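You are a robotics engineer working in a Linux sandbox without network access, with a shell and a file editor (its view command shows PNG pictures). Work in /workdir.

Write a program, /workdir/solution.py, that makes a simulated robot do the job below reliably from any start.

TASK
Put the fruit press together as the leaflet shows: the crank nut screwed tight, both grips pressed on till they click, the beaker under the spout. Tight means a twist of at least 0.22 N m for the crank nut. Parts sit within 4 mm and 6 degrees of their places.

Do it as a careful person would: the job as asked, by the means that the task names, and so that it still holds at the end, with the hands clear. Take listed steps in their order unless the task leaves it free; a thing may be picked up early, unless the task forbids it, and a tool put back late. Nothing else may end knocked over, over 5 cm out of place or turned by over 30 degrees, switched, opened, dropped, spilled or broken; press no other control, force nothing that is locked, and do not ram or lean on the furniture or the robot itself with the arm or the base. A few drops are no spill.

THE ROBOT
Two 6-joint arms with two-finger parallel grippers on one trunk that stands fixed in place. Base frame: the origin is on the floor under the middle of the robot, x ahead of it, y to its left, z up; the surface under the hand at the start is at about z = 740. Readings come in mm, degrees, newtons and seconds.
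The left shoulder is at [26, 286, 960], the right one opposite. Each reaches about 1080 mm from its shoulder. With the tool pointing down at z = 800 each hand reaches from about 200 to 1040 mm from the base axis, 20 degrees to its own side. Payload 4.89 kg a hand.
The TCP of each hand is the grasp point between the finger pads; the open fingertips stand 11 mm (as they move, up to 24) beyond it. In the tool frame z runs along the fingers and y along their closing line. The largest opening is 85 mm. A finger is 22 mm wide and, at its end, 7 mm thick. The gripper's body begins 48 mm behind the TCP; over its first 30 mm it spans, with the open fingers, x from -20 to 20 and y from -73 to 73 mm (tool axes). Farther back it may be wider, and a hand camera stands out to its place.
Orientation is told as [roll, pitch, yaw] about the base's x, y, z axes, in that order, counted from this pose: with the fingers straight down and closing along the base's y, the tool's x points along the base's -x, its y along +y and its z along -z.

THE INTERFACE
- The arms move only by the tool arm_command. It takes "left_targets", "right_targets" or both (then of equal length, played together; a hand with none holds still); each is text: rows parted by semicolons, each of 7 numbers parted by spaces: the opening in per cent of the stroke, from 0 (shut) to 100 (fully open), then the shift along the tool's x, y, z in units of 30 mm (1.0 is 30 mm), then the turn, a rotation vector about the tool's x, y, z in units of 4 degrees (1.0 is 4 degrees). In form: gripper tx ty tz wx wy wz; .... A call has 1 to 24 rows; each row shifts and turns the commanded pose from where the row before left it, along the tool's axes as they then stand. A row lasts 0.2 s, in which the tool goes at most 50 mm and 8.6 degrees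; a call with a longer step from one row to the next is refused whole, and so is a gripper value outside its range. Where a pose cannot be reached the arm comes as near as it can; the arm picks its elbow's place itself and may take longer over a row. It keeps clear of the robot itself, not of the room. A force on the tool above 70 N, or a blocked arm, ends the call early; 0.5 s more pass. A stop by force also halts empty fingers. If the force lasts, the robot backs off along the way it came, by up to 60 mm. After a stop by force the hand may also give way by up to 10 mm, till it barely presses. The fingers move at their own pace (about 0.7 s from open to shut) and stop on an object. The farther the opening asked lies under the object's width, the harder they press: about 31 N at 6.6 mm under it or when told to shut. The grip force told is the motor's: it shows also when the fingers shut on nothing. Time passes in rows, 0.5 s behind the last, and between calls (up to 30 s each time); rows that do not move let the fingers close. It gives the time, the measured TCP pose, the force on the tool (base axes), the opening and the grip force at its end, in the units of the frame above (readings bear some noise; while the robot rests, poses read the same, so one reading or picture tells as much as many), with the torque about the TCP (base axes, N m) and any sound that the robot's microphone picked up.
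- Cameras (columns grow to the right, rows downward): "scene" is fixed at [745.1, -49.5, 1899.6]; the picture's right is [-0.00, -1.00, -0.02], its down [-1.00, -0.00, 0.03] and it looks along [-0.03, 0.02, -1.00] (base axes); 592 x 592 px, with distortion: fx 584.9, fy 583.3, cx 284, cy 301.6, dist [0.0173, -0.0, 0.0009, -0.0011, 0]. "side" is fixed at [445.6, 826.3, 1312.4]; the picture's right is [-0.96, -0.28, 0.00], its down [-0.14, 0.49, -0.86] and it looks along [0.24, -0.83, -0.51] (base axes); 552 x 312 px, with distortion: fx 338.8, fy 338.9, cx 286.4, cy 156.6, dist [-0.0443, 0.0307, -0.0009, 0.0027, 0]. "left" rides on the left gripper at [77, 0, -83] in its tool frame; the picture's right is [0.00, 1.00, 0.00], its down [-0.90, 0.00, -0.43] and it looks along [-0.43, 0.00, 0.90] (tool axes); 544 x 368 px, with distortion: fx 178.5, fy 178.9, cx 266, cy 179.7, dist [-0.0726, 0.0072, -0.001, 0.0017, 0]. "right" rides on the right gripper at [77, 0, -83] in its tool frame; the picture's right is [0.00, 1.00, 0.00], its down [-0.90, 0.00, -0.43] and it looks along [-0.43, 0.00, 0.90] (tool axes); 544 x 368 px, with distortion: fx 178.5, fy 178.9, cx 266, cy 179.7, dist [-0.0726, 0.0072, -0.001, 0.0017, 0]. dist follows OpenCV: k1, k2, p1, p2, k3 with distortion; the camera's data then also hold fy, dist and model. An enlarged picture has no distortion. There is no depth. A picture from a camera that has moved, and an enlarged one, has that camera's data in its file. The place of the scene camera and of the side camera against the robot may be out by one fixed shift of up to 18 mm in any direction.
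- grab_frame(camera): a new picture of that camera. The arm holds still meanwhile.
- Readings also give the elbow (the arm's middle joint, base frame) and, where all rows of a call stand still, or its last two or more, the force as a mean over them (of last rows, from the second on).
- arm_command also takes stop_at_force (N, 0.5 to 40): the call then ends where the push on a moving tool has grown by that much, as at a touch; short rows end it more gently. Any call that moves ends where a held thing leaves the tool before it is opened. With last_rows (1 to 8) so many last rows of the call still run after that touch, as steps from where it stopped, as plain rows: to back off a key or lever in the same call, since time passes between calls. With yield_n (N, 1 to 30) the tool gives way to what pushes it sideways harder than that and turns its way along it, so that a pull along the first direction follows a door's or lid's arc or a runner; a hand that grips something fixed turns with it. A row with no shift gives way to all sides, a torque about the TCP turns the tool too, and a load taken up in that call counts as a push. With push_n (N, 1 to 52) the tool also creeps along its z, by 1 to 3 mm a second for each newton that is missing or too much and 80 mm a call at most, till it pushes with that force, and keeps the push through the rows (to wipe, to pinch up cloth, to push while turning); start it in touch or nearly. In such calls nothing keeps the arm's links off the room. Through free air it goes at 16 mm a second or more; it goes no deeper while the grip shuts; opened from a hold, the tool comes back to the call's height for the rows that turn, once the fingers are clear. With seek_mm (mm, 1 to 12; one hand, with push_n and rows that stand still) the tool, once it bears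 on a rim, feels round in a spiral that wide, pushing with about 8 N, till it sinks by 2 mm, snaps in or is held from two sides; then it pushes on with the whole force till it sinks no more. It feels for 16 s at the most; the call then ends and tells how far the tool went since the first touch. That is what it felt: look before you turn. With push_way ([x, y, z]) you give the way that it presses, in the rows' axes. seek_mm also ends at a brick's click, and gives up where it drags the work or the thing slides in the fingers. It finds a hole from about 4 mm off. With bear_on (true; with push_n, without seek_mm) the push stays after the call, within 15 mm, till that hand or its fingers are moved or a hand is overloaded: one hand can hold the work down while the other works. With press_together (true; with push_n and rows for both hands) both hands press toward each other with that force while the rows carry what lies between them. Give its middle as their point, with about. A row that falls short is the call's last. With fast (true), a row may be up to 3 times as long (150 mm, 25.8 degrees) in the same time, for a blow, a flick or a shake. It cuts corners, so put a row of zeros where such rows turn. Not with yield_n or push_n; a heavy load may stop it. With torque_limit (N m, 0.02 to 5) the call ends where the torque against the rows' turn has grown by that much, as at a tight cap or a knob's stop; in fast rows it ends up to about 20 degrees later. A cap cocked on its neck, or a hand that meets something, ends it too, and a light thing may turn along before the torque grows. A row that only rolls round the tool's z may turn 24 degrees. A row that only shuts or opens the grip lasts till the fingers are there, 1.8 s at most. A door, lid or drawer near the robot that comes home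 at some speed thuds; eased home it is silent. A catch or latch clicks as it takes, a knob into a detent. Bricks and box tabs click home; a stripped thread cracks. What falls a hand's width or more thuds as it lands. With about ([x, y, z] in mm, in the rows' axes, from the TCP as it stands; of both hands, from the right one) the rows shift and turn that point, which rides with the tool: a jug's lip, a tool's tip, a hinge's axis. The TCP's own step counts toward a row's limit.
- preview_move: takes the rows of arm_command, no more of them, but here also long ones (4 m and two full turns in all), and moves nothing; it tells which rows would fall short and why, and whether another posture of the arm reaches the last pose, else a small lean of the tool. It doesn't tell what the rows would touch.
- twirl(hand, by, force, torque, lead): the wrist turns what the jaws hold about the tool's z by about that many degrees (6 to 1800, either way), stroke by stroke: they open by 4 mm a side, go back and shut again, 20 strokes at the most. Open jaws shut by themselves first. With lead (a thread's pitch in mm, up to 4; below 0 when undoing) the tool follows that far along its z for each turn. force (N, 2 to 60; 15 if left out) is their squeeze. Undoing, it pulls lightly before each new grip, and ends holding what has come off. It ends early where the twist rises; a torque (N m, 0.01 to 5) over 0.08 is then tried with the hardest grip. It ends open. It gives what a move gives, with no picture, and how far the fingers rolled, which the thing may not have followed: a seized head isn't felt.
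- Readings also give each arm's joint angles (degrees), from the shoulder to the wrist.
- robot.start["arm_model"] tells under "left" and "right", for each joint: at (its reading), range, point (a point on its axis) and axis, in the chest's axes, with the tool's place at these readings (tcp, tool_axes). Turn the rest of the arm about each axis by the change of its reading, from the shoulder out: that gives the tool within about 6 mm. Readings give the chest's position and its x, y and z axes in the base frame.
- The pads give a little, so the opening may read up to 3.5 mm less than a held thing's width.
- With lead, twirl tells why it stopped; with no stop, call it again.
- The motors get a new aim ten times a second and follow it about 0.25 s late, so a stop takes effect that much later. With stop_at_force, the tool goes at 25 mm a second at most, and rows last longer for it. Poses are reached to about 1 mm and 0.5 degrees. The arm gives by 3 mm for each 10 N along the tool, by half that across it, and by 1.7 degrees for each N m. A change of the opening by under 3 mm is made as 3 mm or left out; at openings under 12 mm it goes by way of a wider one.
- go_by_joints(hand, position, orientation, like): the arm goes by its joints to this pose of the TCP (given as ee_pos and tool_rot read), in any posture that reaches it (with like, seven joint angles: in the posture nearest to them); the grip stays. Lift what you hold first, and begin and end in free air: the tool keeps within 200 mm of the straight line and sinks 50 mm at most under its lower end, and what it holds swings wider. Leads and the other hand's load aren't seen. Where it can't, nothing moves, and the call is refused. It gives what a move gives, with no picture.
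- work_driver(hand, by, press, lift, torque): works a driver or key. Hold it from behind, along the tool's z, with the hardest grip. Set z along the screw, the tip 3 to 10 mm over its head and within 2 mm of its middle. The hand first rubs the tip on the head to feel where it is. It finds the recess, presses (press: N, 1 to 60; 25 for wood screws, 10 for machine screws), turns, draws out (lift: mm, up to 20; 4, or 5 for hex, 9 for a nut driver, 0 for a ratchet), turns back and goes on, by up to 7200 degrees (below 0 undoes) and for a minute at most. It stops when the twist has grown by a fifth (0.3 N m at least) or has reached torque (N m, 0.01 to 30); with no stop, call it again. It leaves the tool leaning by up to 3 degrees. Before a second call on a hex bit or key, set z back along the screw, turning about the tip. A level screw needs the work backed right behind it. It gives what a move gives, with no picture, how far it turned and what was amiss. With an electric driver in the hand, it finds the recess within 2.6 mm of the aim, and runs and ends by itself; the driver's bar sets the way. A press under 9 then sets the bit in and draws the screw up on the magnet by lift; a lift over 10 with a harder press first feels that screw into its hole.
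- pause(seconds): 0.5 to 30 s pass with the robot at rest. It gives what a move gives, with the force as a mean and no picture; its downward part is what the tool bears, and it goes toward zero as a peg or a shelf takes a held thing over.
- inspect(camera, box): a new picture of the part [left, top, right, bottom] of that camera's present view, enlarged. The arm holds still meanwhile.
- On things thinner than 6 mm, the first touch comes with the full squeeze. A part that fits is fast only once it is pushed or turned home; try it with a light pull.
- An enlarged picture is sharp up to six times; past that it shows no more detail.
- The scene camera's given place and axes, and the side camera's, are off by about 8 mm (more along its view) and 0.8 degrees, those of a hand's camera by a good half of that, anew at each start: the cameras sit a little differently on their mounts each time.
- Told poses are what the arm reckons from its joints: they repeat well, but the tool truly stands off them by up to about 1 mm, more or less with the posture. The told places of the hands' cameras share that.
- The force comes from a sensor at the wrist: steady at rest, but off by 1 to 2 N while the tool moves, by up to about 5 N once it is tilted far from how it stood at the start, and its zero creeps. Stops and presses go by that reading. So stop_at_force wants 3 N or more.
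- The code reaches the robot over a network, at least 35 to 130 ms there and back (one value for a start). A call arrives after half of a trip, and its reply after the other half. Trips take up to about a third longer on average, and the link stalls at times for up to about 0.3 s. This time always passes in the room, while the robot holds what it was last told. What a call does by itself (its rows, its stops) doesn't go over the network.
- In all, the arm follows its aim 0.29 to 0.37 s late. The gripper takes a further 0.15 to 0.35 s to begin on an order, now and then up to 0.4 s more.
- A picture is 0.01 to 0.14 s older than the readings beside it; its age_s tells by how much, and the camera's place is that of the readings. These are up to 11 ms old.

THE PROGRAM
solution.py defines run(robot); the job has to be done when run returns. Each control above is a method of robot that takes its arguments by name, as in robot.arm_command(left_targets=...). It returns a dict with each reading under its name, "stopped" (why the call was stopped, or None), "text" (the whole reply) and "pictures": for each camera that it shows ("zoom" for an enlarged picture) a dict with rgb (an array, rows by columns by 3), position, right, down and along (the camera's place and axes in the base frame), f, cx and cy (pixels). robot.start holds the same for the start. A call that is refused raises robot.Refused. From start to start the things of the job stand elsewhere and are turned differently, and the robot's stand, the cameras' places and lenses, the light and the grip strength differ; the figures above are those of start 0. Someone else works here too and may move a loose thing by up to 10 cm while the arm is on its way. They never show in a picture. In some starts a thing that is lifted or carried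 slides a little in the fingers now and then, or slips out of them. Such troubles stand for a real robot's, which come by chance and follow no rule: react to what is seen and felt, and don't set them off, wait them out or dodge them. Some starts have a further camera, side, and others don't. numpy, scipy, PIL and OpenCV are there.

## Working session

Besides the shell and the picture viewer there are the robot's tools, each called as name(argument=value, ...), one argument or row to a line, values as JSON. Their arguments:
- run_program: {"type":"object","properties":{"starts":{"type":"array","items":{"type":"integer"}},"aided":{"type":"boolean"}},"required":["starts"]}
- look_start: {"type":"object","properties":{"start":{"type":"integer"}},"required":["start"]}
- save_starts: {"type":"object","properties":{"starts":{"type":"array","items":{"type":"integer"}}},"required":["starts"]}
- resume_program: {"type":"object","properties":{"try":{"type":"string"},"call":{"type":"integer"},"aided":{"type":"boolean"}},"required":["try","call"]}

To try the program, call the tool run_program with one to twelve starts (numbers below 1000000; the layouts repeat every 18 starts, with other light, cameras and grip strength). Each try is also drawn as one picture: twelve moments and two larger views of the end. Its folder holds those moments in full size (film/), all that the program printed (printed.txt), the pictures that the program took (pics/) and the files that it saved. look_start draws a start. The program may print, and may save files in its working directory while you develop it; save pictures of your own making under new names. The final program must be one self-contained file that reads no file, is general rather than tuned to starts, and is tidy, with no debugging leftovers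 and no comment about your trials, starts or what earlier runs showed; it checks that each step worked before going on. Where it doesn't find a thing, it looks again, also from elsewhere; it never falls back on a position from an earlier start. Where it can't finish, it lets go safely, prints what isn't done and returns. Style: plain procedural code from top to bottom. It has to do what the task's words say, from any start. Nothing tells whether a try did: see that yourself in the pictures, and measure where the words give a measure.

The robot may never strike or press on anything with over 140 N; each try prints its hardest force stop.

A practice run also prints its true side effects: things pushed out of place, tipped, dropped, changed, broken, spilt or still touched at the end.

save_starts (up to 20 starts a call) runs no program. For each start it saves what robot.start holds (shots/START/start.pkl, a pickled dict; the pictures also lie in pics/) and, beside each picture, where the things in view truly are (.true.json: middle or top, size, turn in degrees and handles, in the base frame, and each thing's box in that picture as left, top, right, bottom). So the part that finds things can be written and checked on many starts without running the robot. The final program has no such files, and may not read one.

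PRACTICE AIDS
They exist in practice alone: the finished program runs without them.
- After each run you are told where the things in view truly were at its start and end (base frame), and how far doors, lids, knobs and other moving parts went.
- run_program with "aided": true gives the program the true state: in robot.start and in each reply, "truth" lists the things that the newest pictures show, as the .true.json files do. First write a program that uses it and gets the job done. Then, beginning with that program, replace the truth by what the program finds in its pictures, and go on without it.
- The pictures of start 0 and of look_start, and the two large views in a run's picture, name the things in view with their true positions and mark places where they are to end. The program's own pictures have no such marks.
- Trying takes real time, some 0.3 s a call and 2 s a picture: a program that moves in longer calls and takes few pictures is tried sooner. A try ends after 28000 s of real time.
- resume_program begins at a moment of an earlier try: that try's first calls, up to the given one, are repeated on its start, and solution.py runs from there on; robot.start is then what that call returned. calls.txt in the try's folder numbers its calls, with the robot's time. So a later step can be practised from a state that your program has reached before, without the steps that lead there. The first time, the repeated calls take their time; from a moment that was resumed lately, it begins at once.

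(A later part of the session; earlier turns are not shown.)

```bash
cd /workdir && cat src/85_job.py src/65_search.py dev/build.py dev/ed.py
```

```text
# ---------------------------------------------------------------- fastening

def reach_for(tools, solids):
    """The hand and the first of the tool poses that it can get to from above, the easiest way round."""
    for group in tools:
        options = [(effort(hand, joints_for(hand, T)), hand, T) for hand in HANDS for T in group
                   if arm_is_clear(hand, T, solids) and arm_is_clear(hand, shift(0, 0, 30) @ T, solids)]
        if options:
            return min(options, key=lambda option: option[0])[1:]
    raise Setback("neither hand can get there")


def start_thread(hand):
    """Turn the crank nut, which is held on the spindle's tip, till its thread has taken."""
    axis = shift(state.press[:3, 3])
    for _ in range(3):
        play(hand, [axis @ turn(Z, -8 * k) @ inv(axis) @ state.aim[hand] for k in range(1, 6)], push_n=5)


def tighten(step, seen):
    """Screw the crank nut down by its hub. Returns whether the twist rose to the full torque."""
    hub = np.r_[state.press[:2, 3], seen.pose[2, 3] + 16.5 + finger_tip(32)]
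    hand, T = reach_for([frame(hub, -Z) @ ALL_ROUND], obstacles())
    state.opening[hand] = 44.0
    park(OTHER[hand])
    travel(hand, shift(0, 0, 30) @ T)
    state.way_out[hand] = state.aim[hand]
    if feel(hand, T, 4) > 4:
        raise Setback("the fingers do not get round the crank nut")
    for by in (1440, 720, 360, 360, 360):
        reply = ask("twirl", hand=hand, by=by, force=30, torque=TORQUE, lead=THREAD_PITCH)
        state.aim[hand], state.opening[hand] = measured(hand), width(hand)
        state.way_out[hand] = shift(0, 0, 40) @ state.aim[hand]
        log("  twirl", measured(hand)[:3, 3] - state.press[:3, 3], reply["stopped"], width(hand), joints(hand)[5])  #D
        if reply["stopped"]:
            break
    let_go(hand)
    return "torque asked" in (reply["stopped"] or "")


def press_home(step, seen, forces=(8, 16)):
    """Press on the top of a part with the shut fingertips, harder and harder till it clicks. Returns whether it did."""
    top = apply(seen.pose, SHAPES[seen.kind].middle) + SHAPES[seen.kind].half[2] * unit(seen.pose[:3, 2] * seen.pose[2, 2])
    if seen.kind == "hoop":
        top = top + 70 * unit(np.cross(seen.pose[:3, 2], np.cross(Z, seen.pose[:3, 2])) + 1e-6 * X)
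    tips = [turn(Y, lean) @ POINTING_DOWN @ shift(11 * np.sign(lean), 0, -finger_tip(0)) for lean in (0, 12, 20, 28)]
    hand, T = reach_for([shift(top) @ ALL_ROUND @ tip for tip in tips], obstacles())
    state.opening[hand], state.loose = 0.0, state.loose + [seen]
    try:
        travel(hand, shift(0, 0, 30) @ T, T)
    finally:
        state.loose.pop()
    state.way_out[hand] = state.aim[hand]
    glide(hand, shift(0, 0, 8) @ T)
    if feel(hand, shift(0, 0, -14) @ T, 4, 3.0) == 0:
        raise Setback(f"the fingers miss the {seen.kind}")
    for force in forces:
        bear_down(hand, force)
        log("  pressed", force, round(measured(hand)[2, 3] - T[2, 3], 1), state.reading[hand + "_force"], round(slope(-T[:3, 2])))  #D
        if clicked():
            break
    state.way_out[hand] = None
    glide(hand, shift(0, 0, 45) @ state.aim[hand], step=10.0)
    return clicked()


def clicked():
    return "snap" in state.heard or "click" in state.heard


def click_on(step, seen):
    """Press a grip that stands on its pin till it clicks."""
    return clicked() or press_home(step, seen, (14, 22, 30, 38, 45, 52))


# ---------------------------------------------------------------- the job

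TORQUE, THREAD_PITCH, ATTEMPTS = 0.33, 2.0, 20


def plain_step(name, kind, place, offsets, **options):
    """A step: a part, its place on the press, and the offsets that it comes in by.

    Coming down, it may catch on a rim so far over the last offset; it may be let go slack over that, and is felt for so far beyond."""
    step = Record(name=name, kind=kind, place=place, ways=[[shift(offset) for offset in offsets]], rim=0.0, slack=5.0, beyond=6.0,
                  force=6.0, least_gap=1.5, fasten=None, press_followed=False, left_at=None, tried=[], impasses=0)
    vars(step).update(options)
    return step


def spindle_step(name, kind, height, **options):
    return plain_step(name, kind, shift(0, 0, height), [(SPINDLE_TOP + 12 - height) * Z, 0 * Z], **{"force": 8.0, **options})


def stave_step(number, socket):
    """A stave goes straight down into its socket; at the end of the arm's reach it starts tilted toward the robot."""
    place = turn(Z, 36 * socket) @ shift(SOCKET_RADIUS, 0, FLOOR + 55) @ turn(Z, 90)
    step = plain_step(f"stave {number}", "stave", place, [124 * Z, 0 * Z], rim=SOCKET_TOP - FLOOR, slack=7.0, beyond=12.0)
    foot = apply(place, -55 * Z)
    step.ways.append([shift(foot + 124 * Z) @ turn(Y, 11) @ shift(-foot), shift(26 * Z), HOME])
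    return step


def leaflet_steps():
    """The leaflet's steps, in their order. The places of the grips are given on the crank nut."""
    steps = [spindle_step("drain disc", "disc", FLOOR), spindle_step("pressing plate", "plate", 86),
             spindle_step("lower block", "block", 112), spindle_step("upper block", "block", 148)]
    steps += [stave_step(number + 1, socket) for number, socket in enumerate((5, 4, 6, 3, 7, 2, 8, 1, 9, 0))]
    steps += [plain_step("hoop", "hoop", shift(0, 0, 160.5), [32 * Z, 7 * Z], rim=9.0, least_gap=-1.0),
              spindle_step("washer", "washer", 184, least_gap=0.3),
              plain_step("crank nut", "crank", shift(0, 0, 194), [31 * Z, 11 * Z], rim=7.0, slack=4.5, fasten=tighten)]
    steps += [plain_step(name, "grip", shift(side * PIN_PLACE, 0, 14), [32 * Z, 1 * Z], rim=11.0, fasten=click_on)
              for name, side in (("first grip", -1), ("second grip", 1))]
    steps += [plain_step("beaker", "beaker", shift(RING_PLACE, 0, 6), [55 * X + 50 * Z, 55 * X + 6.5 * Z, 6.5 * Z, 0 * Z], rim=2.5, slack=2.8, force=4.0)]
    return steps


def deliver(step):
    """Fetch the part of a step and leave it at its place."""
    for hand in HANDS:
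        if state.held[hand] and state.held[hand].setbacks > 2:
            put_down(hand)
    hand = next((hand for hand in HANDS if state.held[hand]), None) or pick(step)
    if not state.held[hand].direct and step.kind == "stave":
        hand = hand_over(hand, step)
    if not state.held[hand].direct:
        put_down(hand)
        raise Setback(f"the {step.kind} has to be grasped anew")
    state.heard = ""
    place = set_in(hand, step)
    if step.kind == "crank":
        start_thread(hand)
    if step.kind == "hoop":
        glide(hand, shift(0, 0, 3) @ state.aim[hand])  # takes the inner finger off the staves before it opens
    step.left_at, step.hand, step.fast = place, hand, step.fasten is None
    let_go(hand)


def inspect_step(step):
    """Look at the part that was left at its place: from where the hands are, and from other sides if it does not seem right."""
    shape, place = SHAPES[step.kind], state.press @ step.left_at
    middle, radius = apply(place, shape.middle), 1.1 * np.linalg.norm(shape.half) + 20
    seen = sight_part(step.kind, place, [view for camera in HANDS for view in anchored(camera, middle, radius)])
    for hand in (step.hand, OTHER[step.hand]):
        if not (seen.home if step.fast else seen.there):
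            state.loose.append(Record(kind=step.kind, pose=shift(0, 0, 12) @ place))
            try:
                views = look_around(hand, middle, 250, radius, lean=40, count=4, start=fresh_side())
            finally:
                state.loose.pop()
            again = sight_part(step.kind, place, views)
            if again.there:
                return again
    return seen


def complete(step):
    """Do what is left of a step, up to seeing its part home and fast."""
    if step.left_at is None:
        deliver(step)
    for _ in range(3):
        seen = inspect_step(step)
        if seen.home and step.fast:
            pose = state.press @ step.left_at
            state.fitted.append(Record(kind=step.kind, pose=frame(pose[:3, 3], Z, seen.pose[:3, 0]) if step.kind == "crank" else pose))
            return
        if not seen.there or step.kind not in ("stave", "hoop", "crank", "grip"):
            break
        if step.fasten:
            step.fast = step.fasten(step, seen)
        else:
            press_home(step, seen)
    if not (seen.there and step.fasten):
        state.loose.append(Record(kind=step.kind, pose=seen.pose, setbacks=-3, score=1.0))
        step.left_at = None
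    raise Setback(f"the {step.kind} is not home")


def recover():
    """After a setback, find out what the hands still hold and bring them back into free air."""
    for hand in HANDS:
        held = state.held[hand]
        if held:
            set_jaws(hand, 0)
            held.setbacks += 1 if holds_well(hand) else 3
            if width(hand) < 3:
                state.held[hand], state.lost_at[held.kind] = None, state.aim[hand][:3, 3]
        if state.way_out[hand] is not None:
            glide(hand, state.way_out[hand], step=12.0)
            state.way_out[hand] = None


def persist(action, arguments):
    """Try an action with one argument after another till it works. Returns whether it did."""
    for number, argument in enumerate(arguments):
        try:
            if number:
                recover()
            action(argument)
            return True
        except Setback as trouble:
            log("SETBACK", trouble)  #D
            state.trouble = trouble
    return False


def stand_clear(hand):
    if state.held[hand]:
        put_down(hand)
    if state.way_out[hand] is not None:
        recover()
    park(hand)


def wake(robot):
    state.robot, state.reading, state.heard = robot, robot.start, ""
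    state.aim = {hand: measured(hand) for hand in HANDS}
    state.opening = {hand: 85.0 for hand in HANDS}
    state.held, state.way_out = dict.fromkeys(HANDS), dict.fromkeys(HANDS)
    state.lenses = robot.start["pictures"]
    state.trim = {camera: np.eye(4) for camera in robot.start["pictures"]}
    state.mount = {hand: inv(measured(hand)) @ told_pose(robot.start["pictures"][hand]) for hand in HANDS}
    state.loose, state.fitted, state.lost_at, state.missed = [], [], {}, set()
    state.furniture = [box(shift(700, 0, TABLE_TOP), [500, 700, 270])]
    state.random = np.random.default_rng(0)


def run(robot):
    wake(robot)
    left = leaflet_steps()
    if resumed(robot, left) or persist(survey, ("scene", "left", "right", "scene")):  #D
    #F if persist(survey, ("scene", "left", "right", "scene")):
        while left:
            step = left[0]
            if skipped(20 - len(left)): left.pop(0); continue  #D
            if 20 - len(left) >= STOP: break  #D
            dump(20 - len(left))  #D
            if step.kind == "grip":
                crank = next(part for part in state.fitted if part.kind == "crank")
                step.place = inv(state.press) @ crank.pose @ step.place
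            if not persist(complete, [step] * ATTEMPTS):
                break
            left.pop(0)
    if left:
        print(f"Not done: {', '.join(step.name for step in left)}. Stopped because {state.trouble}.")
    for hand in sorted(HANDS, key=lambda hand: state.held[hand] is None):
        persist(stand_clear, [hand] * 3)


# ---------------------------------------------------------------- searching pictures for shapes

UPRIGHT = (0.02, 0.02, 0.02, 1e5, 1e5, 0.02)
PLAIN_SUPPORT, FAINT_SUPPORT = 0.44, 0.3
ROD = shape_of(edge_rows(-16 * Z, 16 * Z, X, -X, 4), [])


def rate(shape, poses, views, count):
    """For many poses at once, how well count pieces of the shape's outline match the edges of the views."""
    poses, total, weight = poses.astype(np.float32), np.zeros(len(poses)), np.full(len(poses), 0.7 * count)
    middles = poses[:, :3, 3].copy()
    for view in views if len(poses) else []:
        size, back = np.array(view.rgb.shape[1::-1]), view.back.astype(np.float32)
        seen = np.abs(project(view, middles) - size / 2) - size / 2 < 0.5 * shape.reach / pixel_size(view, middles[0])
        which = np.flatnonzero(seen[:, 0] & seen[:, 1])
        if len(which) == 0:
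            continue
        C = back[:3] @ poses[which]
        eye = -np.einsum("nji,nj->ni", C[:, :, :3], C[:, :, 3])
        rows = shape.outline[:4 * count].astype(np.float32)

        def facing(eyes):
            return np.logical_or(*(eyes @ rows[:, k:k + 3].T > (rows[:, k:k + 3] * rows[:, :3]).sum(1) for k in (6, 9)))

        rows = rows[facing(eye[::len(eye) // 12 + 1]).any(0)][:count]
        side = (C[:, :, 1] * eye[:, :1] - C[:, :, 0] * eye[:, 1:2]) / (np.hypot(eye[:, :1], eye[:, 1:2]) + 1)
        C = np.concatenate([C, side[:, :, None]], 2).transpose(1, 0, 2)
        p, d = C @ np.c_[rows[:, :3], 1 + 0 * rows[:, 0], rows[:, 12]].T, C @ np.c_[rows[:, 3:6], 0 * rows[:, 0], rows[:, 13]].T
        x, y = p[0] / p[2], p[1] / p[2]
        bins = (cv2.phase(y * d[2] - d[1], d[0] - x * d[2]) * (BINS / np.pi) + 0.5).astype(np.int32) % BINS
        column, row = ((float(view.f) / 2 * v + float(c + 0.5) / 2).astype(np.int32) for v, c in zip((x, y), view.centre))
        counted = facing(eye) & (column > 0) & (column < size[0] // 2) & (row > 0) & (row < size[1] // 2)
        pull = study(view).pull
        pull = pull.take((bins * pull.shape[1] + row) * pull.shape[2] + column, mode="clip")
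        counted &= pull > -128
        total[which] += (pull * counted).sum(1)
        weight[which] += counted.sum(1)
    return total / weight / 100


def best_of(shape, poses, views, count, keep):
    scores = np.concatenate([rate(shape, poses[i:i + 4000], views, count) for i in range(0, len(poses), 4000)])
    return poses[np.argsort(-scores)[:keep]]


def distinct(shape, poses, keep, spacing):
    """Numbers of the first poses that differ from all before them."""
    marks = np.concatenate([poses[:, :3, 3], np.einsum("nij,j,nkj->nik", poses[:, :3, :3], shape.half, poses[:, :3, :3]).reshape(-1, 9)], 1)
    chosen, left = [], np.arange(len(poses))
    while len(left) and len(chosen) < keep:
        chosen.append(left[0])
        left = left[np.linalg.norm(marks[left] - marks[left[0]], axis=1) > spacing]
    return chosen


def jiggle(shape, poses, views, sizes, tries=40):
    """Improve each pose by trying small random changes; the best ones come first."""
    random = np.random.default_rng(1)
    for size in sizes:
        steps = random.normal(size=(tries, 6)) * size * np.r_[1, 1, 1, 57.3 / np.hypot(np.roll(shape.half, 1), np.roll(shape.half, 2))]
        steps = np.array([shift(shape.middle) @ twist(v) @ shift(-shape.middle) for v in steps * (np.arange(tries) > 0)[:, None]])
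        options = poses[:, None] @ steps
        scores = rate(shape, options.reshape(-1, 4, 4), views, 60).reshape(len(poses), tries)
        poses = options[np.arange(len(poses)), scores.argmax(1)][np.argsort(-scores.max(1))]
    return poses


def spread_over(places, orientations):
    poses = np.tile(np.array(orientations, np.float32), (len(places), 1, 1, 1))
    poses[:, :, :3, 3] += places[:, None]
    return poses.reshape(-1, 4, 4)


def level_grid(low, high, pitch, z):
    return np.stack(np.meshgrid(np.arange(low[0], high[0], pitch), np.arange(low[1], high[1], pitch), [z], indexing="ij"), -1).reshape(-1, 3)


def find_press(views, rough, yaw):
    """The pose of the press, which stands near a rough place and is turned about so far."""
    places = level_grid(rough - 130, rough + 130, 3, TABLE_TOP + 12)
    poses = best_of(PRESS, best_of(PRESS, spread_over(places, [turn(Z, yaw)]), views, 60, 400), views, 400, 3)
    poses = spread_over(poses[:, :3, 3], [turn(Z, yaw + more) for more in range(-18, 18, 2)])
    return refine(PRESS, best_of(PRESS, poses, views, 400, 1)[0].astype(float), views, stiffness=UPRIGHT)


def find_bench(views, rough):
    """The press, and the board that it stands on. Returns how well the press shows."""
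    T = find_press(views, rough, 180)
    T = best_of(BOARD, np.array([T @ turn(Z, yaw) @ BOARD_UNDER_PRESS for yaw in range(0, 360, 36)]), views, 400, 1)[0] @ inv(BOARD_UNDER_PRESS)
    state.press = refine(PRESS, T, views, stiffness=UPRIGHT)
    state.board = refine(BOARD, state.press @ BOARD_UNDER_PRESS, views, moved(PRESS.solids, state.press), stiffness=UPRIGHT)
    return support(PRESS, state.press, views)


def ground(points):
    """Height of the board, or of the table beside it, under the points."""
    local = apply(inv(state.board), points)
    return state.board[2, 3] - 12.0 * np.any(np.abs(local[..., :2]) > BOARD.solids[0].half[:2], axis=-1)


def resting_poses(kind, places):
    """Ways in which a part may rest at the places: on level ground, or tipped over the board's edge."""
    shape = SHAPES[kind]
    level = [HOME]
    if kind == "crank":
        level = [turn(Z, yaw) for yaw in range(0, 180, 10)]
    if kind == "grip" or (kind in ("block", "beaker") and kind in state.missed):
        level += [turn(Z, yaw) @ turn(Y, 87 if kind == "grip" else 90) @ shift(0, 0, -19) for yaw in range(0, 360, 18)]
    rim = places[np.ptp(ground(places[:, None] + 0.9 * shape.half[0] * np.array([X, Y, -X, -Y])), axis=1) > 0]
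    tipped = [turn(axis, angle * 12 / shape.half[0]) for axis in (X, Y, -X, -Y) for angle in (30, 45, 60)] if kind not in ("grip", "crank") else []
    for T in level:
        yield spread_over(places - apply(T, shape.skin)[:, 2].min() * Z, [T])
    for T in tipped if len(rim) else []:
        points = rim[:, None] + apply(T, shape.skin[::len(shape.skin) // 60])
        yield spread_over(rim + (ground(points) - points[..., 2]).max(1)[:, None] * Z, [T])


def straight_edges(view):
    """End points of the long straight edges of a view that nothing has claimed."""
    found, least = [], 20 * view.scale
    for k in range(BINS):
        off_angle = (view.angles - k * np.pi / BINS + np.pi / 2) % np.pi - np.pi / 2
        members = np.flatnonzero((np.abs(off_angle) < np.pi / BINS) & ~view.claimed)
        links = cKDTree(view.edges[members]).query_pairs(4.5, output_type="ndarray")
        sideways = ((view.edges[members[links[:, 0]]] - view.edges[members[links[:, 1]]]) * view.normals[members[links[:, 0]]]).sum(1)
        links = links[np.abs(sideways) < 0.8]
        label = sparse.csgraph.connected_components(sparse.coo_matrix((np.ones(len(links)), links.T), shape=(len(members),) * 2), directed=False)[1]
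        for group in np.flatnonzero(np.bincount(label) > 0.5 * least):
            own = members[label == group]
            middle = view.edges[own].mean(0)
            _, spread, (along, _) = np.linalg.svd(view.edges[own] - middle, full_matrices=False)
            ends = (view.edges[own] - middle) @ along
            if np.ptp(ends) > least and spread[1] < 0.9 * np.sqrt(len(own)) and abs(np.median(off_angle[own])) < 0.56 * np.pi / BINS:
                found.append(middle + np.outer([ends.min(), ends.max()], along))
    return np.reshape(found, (-1, 2, 2))


def edges_in_space(views, solids):
    """End points of straight edges that two views agree on and that stand clear of the solids."""
    sights, found = [unit(rays(view, straight_edges(view))) for view in views], [np.zeros((0, 2, 3))]
    planes = [unit(np.cross(d[:, 0], d[:, 1])) for d in sights]
    middles = [at_height(view, np.array(view.rgb.shape[1::-1]) / 2, TABLE_TOP + 30) for view in views]
    for i, j in itertools.combinations(range(len(views)), 2):
        if np.linalg.norm(middles[i] - middles[j]) > 230:
            continue
        ends = []
        for a, b in ((i, j), (j, i)):
            depth = (planes[b] @ (views[b].eye - views[a].eye))[None, :, None] / (np.einsum("aek,bk->abe", sights[a], planes[b]) + 1e-9)
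            ends.append(views[a].eye + depth[..., None] * sights[a][:, None])
        ends = np.concatenate([ends[0], ends[1].transpose(1, 0, 2, 3)], 2)[np.abs(planes[i] @ planes[j].T) < 0.98]
        ends = ends[np.all(np.abs(ends[..., 2] - TABLE_TOP - 68) < 70, 1)]
        along = unit(ends[:, 1] - ends[:, 0])
        t = np.einsum("nek,nk->ne", ends - ends[:, :1], along)
        overlap = np.minimum(t[:, 1], t[:, 2:].max(1)) - np.maximum(0, t[:, 2:].min(1))
        good = (np.ptp(t, axis=1) < 122) & (overlap > np.maximum(18, 0.3 * np.ptp(t, axis=1)))
        found.append((ends[:, :1] + along[:, None] * np.stack([t.min(1), t.max(1)], 1)[:, :, None])[good])
    found = np.vstack(found)
    return found[distance(solids, found.mean(1)) > 3]


def grounded(poses):
    """Poses of staves, the steep ones slid along their length till they stand on the ground; and how high each one floats."""
    corners = np.einsum("...ij,kj->...ki", poses[..., :3, :], np.array(list(itertools.product((-15, 15), (-5, 5), (-55, 55), (1,))), float))
    height = (corners[..., 2] - ground(corners)).min(-1)
    steep = (np.abs(poses[..., 2, 2]) > 0.6) & (np.linalg.norm(poses[..., :2, 3] - state.press[:2, 3], axis=-1) > 80)
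    poses[steep, :3, 3] -= poses[steep, :3, 2] * (height[steep] / poses[steep, 2, 2])[:, None]
    return poses, np.where(steep, 0, height)


def stave_guesses(views, solids, inside):
    """For each clear straight edge in space, the best way for it to be a long edge of a stave."""
    ends = edges_in_space(views, solids)
    ends = ends[inside(ends.mean(1), 40)]
    if len(ends) == 0:
        return np.zeros((0, 4, 4))
    poses, lengths = frame(ends.mean(1), ends[:, 1] - ends[:, 0]), np.linalg.norm(ends[:, 1] - ends[:, 0], axis=1)
    order = np.argsort(-rate(ROD, poses, views, 8) * np.sqrt(lengths))[:2000]
    order = order[distinct(ROD, poses[order], 160, 9)]
    rolls = np.array([turn(Z, roll) @ shift(15.3, 4.8 * side, 0) for roll in range(0, 360, 15) for side in (-1, 1)])
    slides = np.array([[shift(0, 0, k * (110 - length) / 4) for k in range(-2, 3)] for length in lengths[order]])
    options = (poses[order, None, None] @ slides[:, :, None] @ rolls).reshape(len(order), -1, 4, 4)
    for count, variants in ((40, [shift(0, 0, z) for z in range(-24, 25, 3)]), (90, [HOME])):
        options, height = grounded(options)
        over_press = np.linalg.norm(options[..., :2, 3] - state.press[:2, 3], axis=-1) < 95
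        scores, possible = np.full(height.shape, -1.0), (height > -6) & ((height < 36) | over_press)
        scores[possible] = rate(SHAPES["stave"], options[possible], views, count)
        options = options[np.arange(len(order)), scores.argmax(1), None] @ np.array(variants)
    return options[np.argsort(-scores.max(1)), 0]


def guesses(kind, views, solids, places, inside):
    shape = SHAPES[kind]
    if kind == "stave":
        poses, keep = stave_guesses(views, solids, inside), 36
    else:
        poses, keep = np.vstack([best_of(shape, poses, views, 12, 400) for poses in resting_poses(kind, places)]), 3 + 2 * COUNTS[kind]
        poses = best_of(shape, poses, views, 60, 1000)
    if len(poses):
        poses = jiggle(shape, poses[distinct(shape, poses, 3 * keep, 7)], views, (2.0, 1.2))
        poses = poses[distinct(shape, poses, keep, 6)]
    return [T.astype(float) for T in poses]


def solids_of(parts):
    return [s for part in parts for s in moved(SHAPES[part.kind].solids, part.pose)]


def could_lie(part, solids):
    """Whether a part neither sticks in the solids nor floats above them."""
    points = apply(part.pose, SHAPES[part.kind].skin)
    gap = np.minimum(distance(near(solids, part.pose[:3, 3], 120), points), points[:, 2] - state.board[2, 3] + 12).min()
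    return gap > -3.2 and (gap < 3 or (points[:, 2] - ground(points)).min() < 34)


def find_parts(views, wanted, known, earlier, centre, radius, least_support):
    """The wanted numbers of parts of each kind, as far as they show within a radius of a centre."""
    def inside(points, spare=0.0):
        local = apply(inv(state.board), points)
        return (np.linalg.norm((points - centre)[..., :2], axis=-1) < radius + spare) & np.all(np.abs(local[..., :2]) < [218, 560], axis=-1)

    for view in map(study, views):
        view.claimed = masked(view, *view.cells) | ~inside(at_height(view, view.edges, TABLE_TOP + 12), 1e3)
    solids, found = moved(PRESS.solids, state.press) + moved(BOARD.solids, state.board) + solids_of(known), []
    for shape, T in [(PRESS, state.press), (BOARD, state.board)] + [(SHAPES[part.kind], part.pose) for part in known]:
        support(shape, T, views, solids, claim=True)
    places = level_grid(centre - radius, centre + radius, 4, 0)
    places = places[inside(places)]
    places[:, 2] = ground(places)
    rounds = [([], 0.5), ([kind for kind in wanted if kind != "stave"], PLAIN_SUPPORT), (["stave"], 0.5), (["stave"], least_support)]
    options = [Record(kind=part.kind, pose=part.pose, fresh=True) for part in earlier]
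    for kinds, least in rounds:
        kinds = [kind for kind in kinds if sum(part.kind == kind for part in found) < wanted.get(kind, 0)]
        for view in views if kinds else []:
            map_edges(view)
        options += [Record(kind=kind, pose=T, fresh=True) for kind in kinds for T in guesses(kind, views, solids, places, inside)]
        while True:
            options = [part for part in options if sum(other.kind == part.kind for other in found) < wanted.get(part.kind, 0)]
            for part in options:
                if part.fresh:
                    part.pose = refine(SHAPES[part.kind], part.pose, views, solids)
                    part.score, part.fresh = support(SHAPES[part.kind], part.pose, views, solids), False
            options = [part for part in options if part.score > 0.12 and could_lie(part, solids) and inside(part.pose[:3, 3])]
            best = max(options, key=lambda part: part.score, default=None)
            if best is None or best.score < least:
                break
            support(SHAPES[best.kind], best.pose, views, solids, claim=True)
            found, solids = found + [best], solids + solids_of([best])
            options = [part for part in options if part is not best and could_lie(part, solids)]
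            for part in options:
                if np.linalg.norm(part.pose[:3, 3] - best.pose[:3, 3]) < 130:
                    part.score = support(SHAPES[part.kind], part.pose, views, solids)
    return found
import glob,sys,re
args=dict(a.split('=') for a in sys.argv[1:] if '=' in a)
final='final' in sys.argv
out=''
for f in sorted(glob.glob('/workdir/src/*.py')):
    s=open(f).read()
    if final: s=''.join(l for l in s.splitlines(True) if not l.rstrip().endswith('#D'))
    if final: s=s.replace('#F ','')
    out+=('\n\n' if out else '')+s.strip('\n')+'\n'
    if f.endswith('10_math.py') and not final: out+=open('/workdir/dev/head.py').read()+f"SKIP=[{args.get('skip','')}]\nSTOP={args.get('stop',99)}\nRESUME={args.get('resume','')!r}\n"
if not final: out+='''
_run = run
def run(robot):
    try: _run(robot)
    except Exception:
        import traceback; log("CRASH", traceback.format_exc()); print("CRASH")
    log("END cpu", round(time.process_time()))
'''
compile(out,'s','exec'); open('/workdir/solution.py','w').write(out); print(len(out.splitlines()),'lines')
def sub(f,a,b,n=1):
    import glob
    f=glob.glob(f'/workdir/src/{f}*')[0] if '/' not in f else f
    s=open(f).read(); assert a in s,(f,a); open(f,'w').write(s.replace(a,b,n))
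def redo(f,name,text):
    """replace a top-level function"""
    import glob,re
    f=glob.glob(f'/workdir/src/{f}*')[0]; s=open(f).read()
    m=re.search(r'^def '+name+r'\(.*?(?=^\S|\Z)',s,re.S|re.M); assert m,(f,name)
    rest=s[m.end():]; text=text.strip('\n')
    open(f,'w').write(s[:m.start()]+(text+('\n\n\n' if rest else '\n') if text else '')+rest)
```

```bash
cd /workdir && cat src/70_grasps.py src/60_shapes.py
```

```text
# ---------------------------------------------------------------- choosing grasps
# A grasp is a tool pose in the part's own frame, with the width between the fingers and a cost.
# A direct one may set the part in its place; after any other the part is handed over or put down and grasped anew.

RELEASE, STANDOFF, REGRASP_COST, DEAREST_GRASP = 10.0, 100.0, 5.0, 22.0


def grasp(tip, approach, closing, size, cost=0.0, direct=True):
    pose = frame(np.asarray(tip, float), approach, np.cross(closing, approach)) @ shift(0, 0, -finger_tip(size))
    return Record(pose=pose, size=size, cost=cost, direct=direct)


def round_grasp(size, low, tilt=0.0, cost=0.0, direct=True):
    """Across an upright round body, the tool tilted with its camera side down, the fingers reaching down to low."""
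    return grasp([-0.17 * tilt, 0, low + 11 * np.sin(np.radians(tilt))], apply(turn(Y, tilt), -Z), -Y, size, cost, direct)


def slant_grasp(tilt, rise):
    """Across the belly of a lying grip, the tool tilted from the grip's axis, the fingers this far over the least height."""
    approach = apply(turn(Y, tilt), -Z)
    return grasp([rise - 9.3 + 11 * abs(approach[2]), 0, 23 + 8.5 * approach[2]], approach, -Y, 23, (tilt - 45) / 12 + rise / 2, tilt <= 90)


def grip_grasps():
    """Across the belly of a lying or a standing grip, and from end to end of a lying one."""
    lying = [slant_grasp(tilt, rise) for tilt in range(45, 136, 15) for rise in (0, 2, 4)] + [grasp([-2, 0, 19.2], -X, Z, 38.5, 7, False)]
    return with_rolls(lying) + [round_grasp(23, 15, 0, 1), round_grasp(23, 17, 30, 3)]


def end_grasp(lean, depth):
    """Across the thickness of a stave, at its end."""
    return grasp([0, 0, 55 - depth], apply(turn(Y, lean), -Z), Y, 10, (24 - depth) / 8 + abs(lean) / 10)


def canted(g, angle):
    """A grasp turned about a stave's length, so that it takes a tipped stave by two opposite edges."""
    return Record(**{**vars(g), "pose": turn(Z, angle) @ g.pose})


def stave_grasps():
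    """Across the thickness and across the width, all round the stave. Only those near its end can set it in a socket."""
    found = [end_grasp(lean, depth) for lean in (0, -15, 15, -35, 35) for depth in (24, 16)]
    found += [grasp([0, 0, 33], apply(turn(X, lean), -Z), X, 31, 3 + abs(lean) / 10) for lean in (0, -20, 20, -40, 40)]
    for z, lean in itertools.product((0, 12, 24, 36, 46, 53), (0, -20, 20, -40, 40)):
        cost = abs(lean) / 30 + (max(z - 15, 0) / 18) ** 2
        corner = 11 * np.sin(np.radians(abs(lean)))
        found += [grasp([0, corner - past, z], apply(turn(X, lean), -Y), X, 31, cost + more, False) for past, more in ((8, 0), (3.5, 0.5), (1.5, 2), (0, 4), (-1.3, 7))]
        found += [grasp([corner - past, 0, z], apply(turn(Y, lean), -X), Y, 10, cost + more, False) for past, more in ((8, 0), (-3, 1))]
        found += [canted(grasp([0, corner - past, z], apply(turn(X, lean), -Y), X, 32, cost + more, False), cant)
                  for past, more in ((9, 3), (6, 5)) for cant in (-25, 25)]
    return found


def with_rolls(grasps):
    return grasps + [Record(**{**vars(g), "pose": g.pose @ turn(Z, 180)}) for g in grasps]


ALL_ROUND = np.array([turn(Z, yaw) for yaw in range(0, 360, 15)])
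STAVE_TURNS = np.array([HOME, turn(X, 180), turn(Y, 180), turn(Z, 180)])
GRASPS = {
    "disc": [round_grasp(32, 8.5, 35)],
    "plate": [round_grasp(42, 11, 35)],
    "block": [round_grasp(48, 18), round_grasp(48, 14, 35, 1), round_grasp(48, 25, 0, 2), round_grasp(48, 10, 50, 3)],
    "stave": with_rolls(stave_grasps()),
    "hoop": with_rolls([grasp([0, 70.2, 9], -Z, Y, 14)]),
    "washer": [round_grasp(40, 2), round_grasp(40, 4, 0, 2), round_grasp(40, 2, 20, 2), round_grasp(40, 1.5, 38, 5, False)],
    "crank": [round_grasp(32, 16), round_grasp(32, 15, 20, 4, False), round_grasp(32, 15, 38, 5, False)],
    "grip": grip_grasps(),
    "beaker": [round_grasp(45, 18, 20), round_grasp(45, 16, 35, 1), round_grasp(45, 24, 10, 2), round_grasp(45, 13, 50, 3)],
}
TAKINGS = [[end_grasp(side * lean, 24).pose for side in (-1, 1) if lean or side > 0] for lean in (0, 15, 35)]


def symmetries(kind):
    return STAVE_TURNS if kind == "stave" else ALL_ROUND


def gripper_balls(opening, backs=(0,)):
    """The gripper as balls, at several distances back along its way in."""
    balls = np.vstack([finger_balls(opening), hand_balls(opening)])
    return np.vstack([balls - [0, 0, back, 0] for back in backs])


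def clearances(tools, balls, solids):
    """For each tool pose, the gap between the balls and the solids, and their gap to the board and the table."""
    points, top = apply(tools, balls[:, :3]), state.board[2, 3]
    close = near(solids, tools[:, :3, 3].mean(0), 260)
    low = points[..., 2] - balls[:, 3] < max([top] + [s.pose[2, 3] + np.abs(s.pose[2, :3]) @ s.half for s in close]) + 12
    gaps, radii = np.full((2, *low.shape), 12.0), np.broadcast_to(balls[:, 3], low.shape)[low]
    gaps[0][low] = distance(close, points[low]) - radii
    gaps[1][low] = np.minimum(distance(moved(BOARD.solids[:1], state.board), points[low]), points[low][:, 2] - top + 12) - radii
    return np.minimum(gaps.min(2), 12)


def raised_obstacles(*skip):
    """The obstacles without the board's slab, which counts as ground."""
    return [s for s in obstacles(*skip) if s.half[:2].min() < 170 or s.half[2] > 10]


def arm_is_clear(hand, T, solids):
    """Whether an arm reaches a tool pose with its links clear of the solids, of the robot itself and of the other arm when that is parked."""
    q = joints_for(hand, T)
    if q is None:
        return False
    body = body_balls(hand, q, 50)
    return min(gap_to(solids, body[8:26]), own_gap(body), gap_between(body, link_balls(OTHER[hand], PARKED)[:8])) > 10


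def deliveries(hand, in_hand, size, step):
    """Ways to set a held part in its place, best first: the poses that the part goes through, and a cost."""
    solids, found = obstacles(), []
    places = step.place @ symmetries(step.kind)
    places = places[(places @ inv(in_hand))[:, 2, 2] < 0.2]
    for way in step.ways if len(places) else []:
        way = state.press @ np.array(way)
        gaps = np.minimum(*clearances(way[-1] @ places @ inv(in_hand), gripper_balls(size + RELEASE, (0, 30)), solids))
        for place, gap in zip(places[gaps > step.least_gap], gaps[gaps > step.least_gap]):
            poses = way @ place
            if all(arm_is_clear(hand, T, solids) for T in poses @ inv(in_hand)):
                q = joints_for(hand, poses[-1] @ inv(in_hand))
                strain = effort(hand, q) / 90 + abs(q[5]) / 60 + abs(q[4] - 90) / 20 + abs(q[3] - 95) / 40 + 30 / q[2]
                found.append(Record(place=place, poses=poses, cost=strain - min(gap, 8)))
        if found:
            break
    return sorted(found, key=lambda way: way.cost)


def takings(taker, step):
    """The straightest grasps at a stave's end with which a hand can set it in its socket."""
    for group in TAKINGS:
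        found = [S @ G for G in group if deliveries(taker, inv(G), 10, step) for S in STAVE_TURNS]
        if found:
            return found
    return []


def meeting(giver, in_hand, size, grasps):
    """Where the other hand can take over a held stave by its end: the giver's tool pose and the taker's grasp, or None."""
    taker, solids, options = OTHER[giver], obstacles(), []
    for G in grasps:
        gap = gap_between(gripper_balls(size + 12, (0, 30)), placed_balls(in_hand @ G, gripper_balls(30, (0, 40))))
        pointing = (in_hand @ G)[:3, 2]
        if gap < 5:
            continue
        level = frame(0 * Z, Y if giver == "right" else -Y, -Z) @ inv(frame(0 * Z, Z - pointing, Z + pointing + 0.01 * X))
        for pitch, yaw, roll in itertools.product((0, -30, 30, -60), (0, -25, 25), (0, -20, 20)):
            R = turn(Z, yaw) @ turn(X, roll) @ turn(Y, pitch) @ level
            for rank, spot in enumerate(((-90, -200, 180), (-90, 200, 220), (-110, 0, 300))):
                T = shift(state.press[:3, 3] + spot - apply(R, in_hand[:3, 3])) @ R
                qs = joints_for(giver, T), joints_for(taker, T @ in_hand @ G)
                if qs[0] is not None and qs[1] is not None:
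                    strain = sum(np.abs(q[3:] - [95, 90, 0]) ** 2 @ [0.5, 1, 0.15] for q in qs) / 1500
                    options.append((strain + 2 * rank - min(gap, 25) / 4, T, G, qs))
    for _, T, G, qs in sorted(options, key=lambda option: option[0])[:25]:
        bodies = [body_balls(hand, q, 35) for hand, q in zip((giver, taker), qs)]
        starts = (giver, T @ shift(0, 0, -60)), (taker, T @ in_hand @ G @ shift(0, 0, -55))
        if gap_between(bodies[0][:26], bodies[1]) > 25 and gap_between(bodies[0], bodies[1][:26]) > 25:
            if min(min(gap_to(solids, body[8:]), own_gap(body)) for body in bodies) > 20 and all(arm_is_clear(hand, start, solids) for hand, start in starts):
                return T, G
    return None


def burden(part):
    """How much of the other loose parts lies over a part."""
    points = apply(part.pose, SHAPES[part.kind].skin[::3])
    others = near(solids_of(other for other in state.loose if other is not part), part.pose[:3, 3], 90)
    return np.mean(np.any([distance(others, points + rise * Z) < -1.5 for rise in (6, 14, 25, 40)], axis=0))


def clear_grasps(part, solids):
    """The grasps of a part that the hand has room for: hand, grasp, tool pose, opening and cost."""
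    own, found = solids_of([part]), []
    pose = part.pose if part.kind in ("stave", "crank") else frame(part.pose[:3, 3], part.pose[:3, 2], Z)
    grasps = [(g, pose @ S @ g.pose) for g in GRASPS[part.kind] for S in symmetries(part.kind)]
    for size in {g.size for g, _ in grasps}:
        group = [(g, T) for g, T in grasps if g.size == size and T[2, 2] < -0.55]
        shut = clearances(np.array([T for _, T in group]), finger_balls(size), solids) if group else []
        group = [option for option, gap, height in zip(group, *shut) if gap > 0.3 and height > 0.5]
        for spare in (14, 9, 5):
            if not group:
                break
            tools = np.array([T for _, T in group])
            gaps, heights = clearances(tools, gripper_balls(size + spare, (0, 25, 55, 90)), solids)
            gaps = np.minimum(gaps, clearances(tools, hand_balls(size + spare), own)[0])
            for (g, T), gap, height in zip(group, gaps, heights):
                if gap > 0.3 and height > 0.3:
                    cost = g.cost + 6 / (0.3 + min(gap, 6)) + 6 / (spare / 2 - 1) + slope(-T[:3, 2]) / 25
                    found += [Record(hand=hand, part=part, grasp=g, tool=T, opening=size + spare, cost=cost + far_side(hand, T)) for hand in HANDS]
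            group = [option for option, gap, height in zip(group, gaps, heights) if gap < 5 or height <= 0.3]
    return found


def best_pickup(part, step):
    """The best of the clear grasps that an arm reaches and can finish the step from, at once or after the part is grasped anew."""
    def least_cost(way):
        return way.cost + REGRASP_COST * (not way.grasp.direct)

    solids, direct, passable, best = raised_obstacles(part), {}, {}, None
    standing = moved(PRESS.solids, state.press) + solids_of(state.fitted)
    grasps = {hand: takings(OTHER[hand], step) if part.kind == "stave" else [] for hand in HANDS}
    ways = clear_grasps(part, solids)
    for way, T in itertools.product(ways, step.tried):
        if np.linalg.norm((way.tool - T)[:3, 3]) < 15 and np.abs(np.diag(way.tool[:3, :3].T @ T[:3, :3])).min() > 0.98:
            way.cost += 7
    for way in sorted(ways, key=least_cost):
        hand, g, key = way.hand, way.grasp, (way.hand, id(way.grasp))
        if least_cost(way) > (best.cost - 0.4 if best else DEAREST_GRASP + 4 * step.impasses):
            break
        path = line(way.tool @ shift(0, 0, -STANDOFF), way.tool, 20) + line(way.tool, shift(0, 0, 125) @ way.tool, 20)
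        if not all(arm_is_clear(hand, T, solids) for T in (way.tool, path[0], path[-1])):
            continue
        if clearances(np.array(path), hand_balls(way.opening), standing)[0].min() < 4:
            continue
        if key not in direct:
            direct[key] = g.direct and bool(deliveries(hand, inv(g.pose), g.size, step))
        way.direct = direct[key]
        way.cost += abs(joints_for(hand, way.tool)[5]) / 150 + REGRASP_COST * (not way.direct)
        if best is None or way.cost < best.cost:
            if not way.direct and key not in passable:
                passable[key] = not g.direct if part.kind != "stave" else meeting(hand, inv(g.pose), g.size, grasps[hand]) is not None
            best = way if way.direct or passable[key] else best
    return best


def far_side(hand, T):
    """The cost of reaching across to the other arm's side."""
    return max(0.0, (T[1, 3] - state.press[1, 3]) * (1 if hand == "right" else -1) + 60) / 40


def urgency(part):
    """Leaning staves go before standing ones, and these before the lying ones, from the top of a heap down."""
    lean = min(slope(part.pose[:3, 2]), slope(-part.pose[:3, 2]))
    if part.kind != "stave":
        return -part.setbacks
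    height = part.pose[2, 3] - state.board[2, 3]
    return (3 if 4 < lean < 60 else 2 if lean <= 4 else height / 30) - 3 * (burden(part) > 0) - 1.5 * part.setbacks


def choose(step, parts):
    """The best way to pick up one of the parts, or None."""
    best = None
    for rank, part in sorted(((urgency(part), part) for part in parts), key=lambda entry: -entry[0]):
        if best is not None and best.cost < 3 + REGRASP_COST * (part.kind == "stave") - 5 * rank:
            break
        way = best_pickup(part, step)
        if way is not None:
            way.cost -= 5 * rank
            best = way if best is None or way.cost < best.cost else best
    return best


def shove_plans(part, wanted):
    """Ways to shove a boxed-in stave, by a wanted length or more, to where it lies flat and the fingers fit round it, best first.

    Each has the places on the ground where the pushing face starts and ends (x along the push), and the stave's new pose."""
    on_board = part.pose[2, 3] > state.board[2, 3] + 2
    centre = np.r_[part.pose[:2, 3], state.board[2, 3] - 12 * (not on_board)]
    solids = raised_obstacles(part) + ([] if on_board else [box(state.board, [*BOARD.solids[0].half[:2], 60])])
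    grid = level_grid(centre - 280, centre + 280, 2, centre[2])
    free = np.min([distance(near(solids, centre, 330), grid + rise * Z) for rise in (4, 13)], axis=0).reshape(int(np.sqrt(len(grid))), -1)

    def gap(poses, points):
        cells = (apply(poses, points)[..., :2] - grid[0, :2]) / 2
        return ndimage.map_coordinates(free, np.moveaxis(cells, -1, 0), order=1, mode="nearest").min(-1)

    def overhang(poses):
        bounds = BOARD.solids[0].half[:2] + (-4 if on_board else np.array([20, 110]))
        return (np.abs(apply(inv(state.board) @ poses, np.array([-20 * X, 20 * X]))[..., :2]) - bounds).max((-1, -2))

    rim, finger = (prism(rectangle(*half), 0, 0, 4, sides=False)[:, :3] for half in ((55, 15.5), (11, 6.5)))
    fingers, corners = np.vstack([finger + 26.5 * Y, finger - 26.5 * Y]), apply(part.pose, SHAPES["stave"].skin)
    start, lengths, options = frame(centre, Z, part.pose[:3, 2]), np.arange(10, 201, 5), []
    least, outmost = min(gap(start[None], rim)[0], 0.5) - 1, max(overhang(start[None])[0] + 1, 0)
    for aside, angle, quarter in itertools.product((0, -3, 3, -6, 6), range(-12, 13, 2), range(0, 360, 90)):
        squared = start @ shift(0, aside, 0) @ turn(Z, angle)
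        push = squared @ turn(Z, quarter)
        poses = spread_over(np.outer(lengths, push[:3, 0]), [squared]).astype(float)
        gaps = np.where(overhang(poses) < outmost, gap(poses, rim), -99)
        passage = np.minimum.accumulate(gaps)
        room_at_end = np.max([np.minimum(gap(poses, fingers + along * X), 6) - abs(along) / 15 for along in (-36, -24, 0, 24, 36)], axis=0)
        cramped = np.maximum(120 - distance(TRUNK, apply(poses, np.array([-55 * X, 55 * X]))).max(1), 0) / 8
        costs = np.maximum(lengths / 40, (wanted - lengths) / 5) + abs(angle) / 3 + abs(aside) / 6 + cramped
        costs -= np.minimum(passage, 4) + np.minimum(gaps, 8) / 2 + room_at_end
        costs[(passage < least) | (gaps < 0) | (room_at_end < 2)] = np.inf
        best, behind = costs.argmin(), apply(inv(push), corners)[:, 0].min() - 3
        face = push @ shift(behind, 0, 0), push @ shift(lengths[best] - (15.5 if quarter % 180 else 55), 0, 0)
        options.append(Record(cost=costs[best], face=np.array(face), pose=poses[best] @ frame(5 * Z, X, Y)))
    return sorted((way for way in options if np.isfinite(way.cost)), key=lambda way: way.cost)


# ---------------------------------------------------------------- the parts, each in its own frame with z along its axis

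HOME = np.eye(4)
FLOOR, SOCKET_TOP, SOCKET_RADIUS, SPINDLE_TOP, RING_PLACE, PIN_PLACE = 66.0, 84.0, 65.0, 213.0, 130.0, 52.0


def turned_part(profile, solids, rings=()):
    return shape_of(np.vstack([lathe(profile)] + [ring(*r) for r in rings]), solids)


def press_shape():
    decagon = np.array([apply(turn(Z, 18 + 36 * k), X)[:2] for k in range(10)]) / np.cos(np.radians(18))
    foot = np.array([[-75, -80], [72, -80], [162, -28], [162, 28], [72, 80], [-75, 80]], float)
    outline = [lathe([(0, FLOOR), (91.2, FLOOR), (91.2, 78), (86, 78), (86, FLOOR)]), prism(56.5 * decagon, 0, FLOOR, sides=False),
               prism(foot, 0, 5.5, sides=False), lathe([(7, FLOOR), (7, 122)]), ring(3.75, SPINDLE_TOP, pitch=1.5)]
    outline += [placed_outline(turn(Z, 36 * k) @ shift(SOCKET_RADIUS, 0, 0), prism(rectangle(8.3, 17.9), FLOOR, SOCKET_TOP, sides=False)) for k in range(10)]
    outline += [placed_outline(shift(RING_PLACE, 0, 0), ring(r, z)) for r, z in ((26, 9.7), (23.2, 9))]
    solids = [tube(HOME, 91.5, 58, FLOOR), tube(HOME, 91.5, FLOOR, 78, 86), tube(HOME, 75, FLOOR, SOCKET_TOP, 57), tube(HOME, 7, FLOOR, SPINDLE_TOP),
              box(shift(-1.5, 0, 3), [73.5, 80, 3]), box(shift(116, 0, 3), [46, 28, 3]), tube(shift(RING_PLACE, 0, 0), 26, 6, 10, 23),
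              box(shift(102, 0, 66), [12, 4.5, 4.5]), box(shift(117, 0, 62), [4.5, 4.5, 7])]
    for side in (-1, 1):
        solids += [box(shift(117, 54 * side, 3) @ turn(Z, -30 * side) @ shift(0, -24 * side, 0), [52, 24, 3])]
        solids += [tube(shift(x, 55 * side, 0), 10, 6, 58) for x in (-42, 42)]
    return shape_of(np.vstack(outline), solids)


def board_shape():
    outline, solids = [prism(rectangle(175, 430), -12, 0, 12, sides=False)], [box(shift(0, 0, -6), [175, 430, 6])]
    for x, y in itertools.product((-140, -68), range(142, 400, 62)):
        outline += [placed_outline(shift(x, y, 0), prism(rectangle(a, b), 0, 16, 7, sides=False)) for a, b in ((11, 21.5), (7, 17.5))]
        solids += [box(shift(x + side, y, 8), [2.5, 21.5, 8]) for side in (-8.5, 8.5)] + [box(shift(x, y + side, 8), [11, 2.5, 8]) for side in (-19, 19)]
    return shape_of(np.vstack(outline), solids)


def stave_shape():
    ends, flanks = (prism(rectangle(15.3, 4.8), -54.8, 54.8, pitch) for pitch in (3, 6))
    return shape_of(np.vstack([ends[ends[:, 5] == 0], flanks[flanks[:, 5] > 0]]), [box(HOME, [15.5, 5, 55])])


def crank_shape():
    outline, solids = [lathe([(0, 0), (16, 0), (16, 26), (7, 26), (7, 24)])], [tube(HOME, 16, 0, 26, 7), box(shift(0, 0, 9), [PIN_PLACE, 5, 5])]
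    for T in (HOME, turn(Z, 180)):
        pin = T @ shift(PIN_PLACE, 0, 0)
        outline += [placed_outline(pin, lathe([(0, 4), (11, 4), (11, 14), (0, 14)])), placed_outline(pin, ring(2.8, 26))]
        outline += [placed_outline(T, edge_rows([16, 5 * side, z], [42, 5 * side, z], Y * side, Z * np.sign(z - 9), 4)) for side in (-1, 1) for z in (4, 14)]
        solids += [tube(pin, 11, 4, 14), tube(pin, 4, 14, 26)]
    return shape_of(np.vstack(outline), solids)


PRESS, BOARD = press_shape(), board_shape()
BOARD_UNDER_PRESS = turn(Z, 180) @ shift(-50, 0, 0)
SHAPES = {
    "disc": turned_part([(0, 0), (54, 0), (54, 6), (16, 6), (16, 20), (9.5, 20), (7.5, 18)], [tube(HOME, 54, 0, 6, 7.5), tube(HOME, 16, 6, 20, 7.5)],
                        [(r, 6) for r in (23.2, 24.8, 32.2, 33.8, 40.2, 41.8, 48.2, 49.8)]),
    "plate": turned_part([(0, 0), (54, 0), (54, 8), (21, 8), (21, 26), (9.5, 26), (7.5, 24)], [tube(HOME, 54, 0, 8, 7.5), tube(HOME, 21, 8, 26, 7.5)]),
    "block": turned_part([(0, 0), (24, 0), (24, 36), (9.7, 36), (7.7, 34)], [tube(HOME, 24, 0, 36, 7.5)], [(7.7, 34)]),
    "stave": stave_shape(),
    "hoop": turned_part([(74, 0), (77.3, 0), (77.3, 19), (64, 19), (64, 15)], [tube(HOME, 77.3, 0, 19, 73), tube(HOME, 77.3, 15, 19, 64)]),
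    "washer": turned_part([(0, 0), (20, 0), (20, 10), (9.7, 10), (7.7, 8)], [tube(HOME, 20, 0, 10, 7.5)], [(7.7, 8)]),
    "crank": crank_shape(),
    "grip": shape_of(np.vstack([lathe([(0, 0), (10, 0), (10, 11.5), (11.6, 26), (10.4, 34), (4, 38.5), (0, 38.5)], 3), ring(4, 0, (0, -1), (0, -1))]),
                     [tube(HOME, 10, 0, 16, 4), tube(HOME, 11.4, 16, 33), tube(HOME, 7, 33, 38.5)]),
    "beaker": turned_part([(0, 0), (22, 0), (22.5, 40), (20.3, 40), (19.5, 3), (0, 3)], [tube(HOME, 22.3, 0, 40, 20), tube(HOME, 22, 0, 3)]),
}
COUNTS = {"disc": 1, "plate": 1, "block": 2, "stave": 10, "hoop": 1, "washer": 1, "crank": 1, "grip": 2, "beaker": 1}
```

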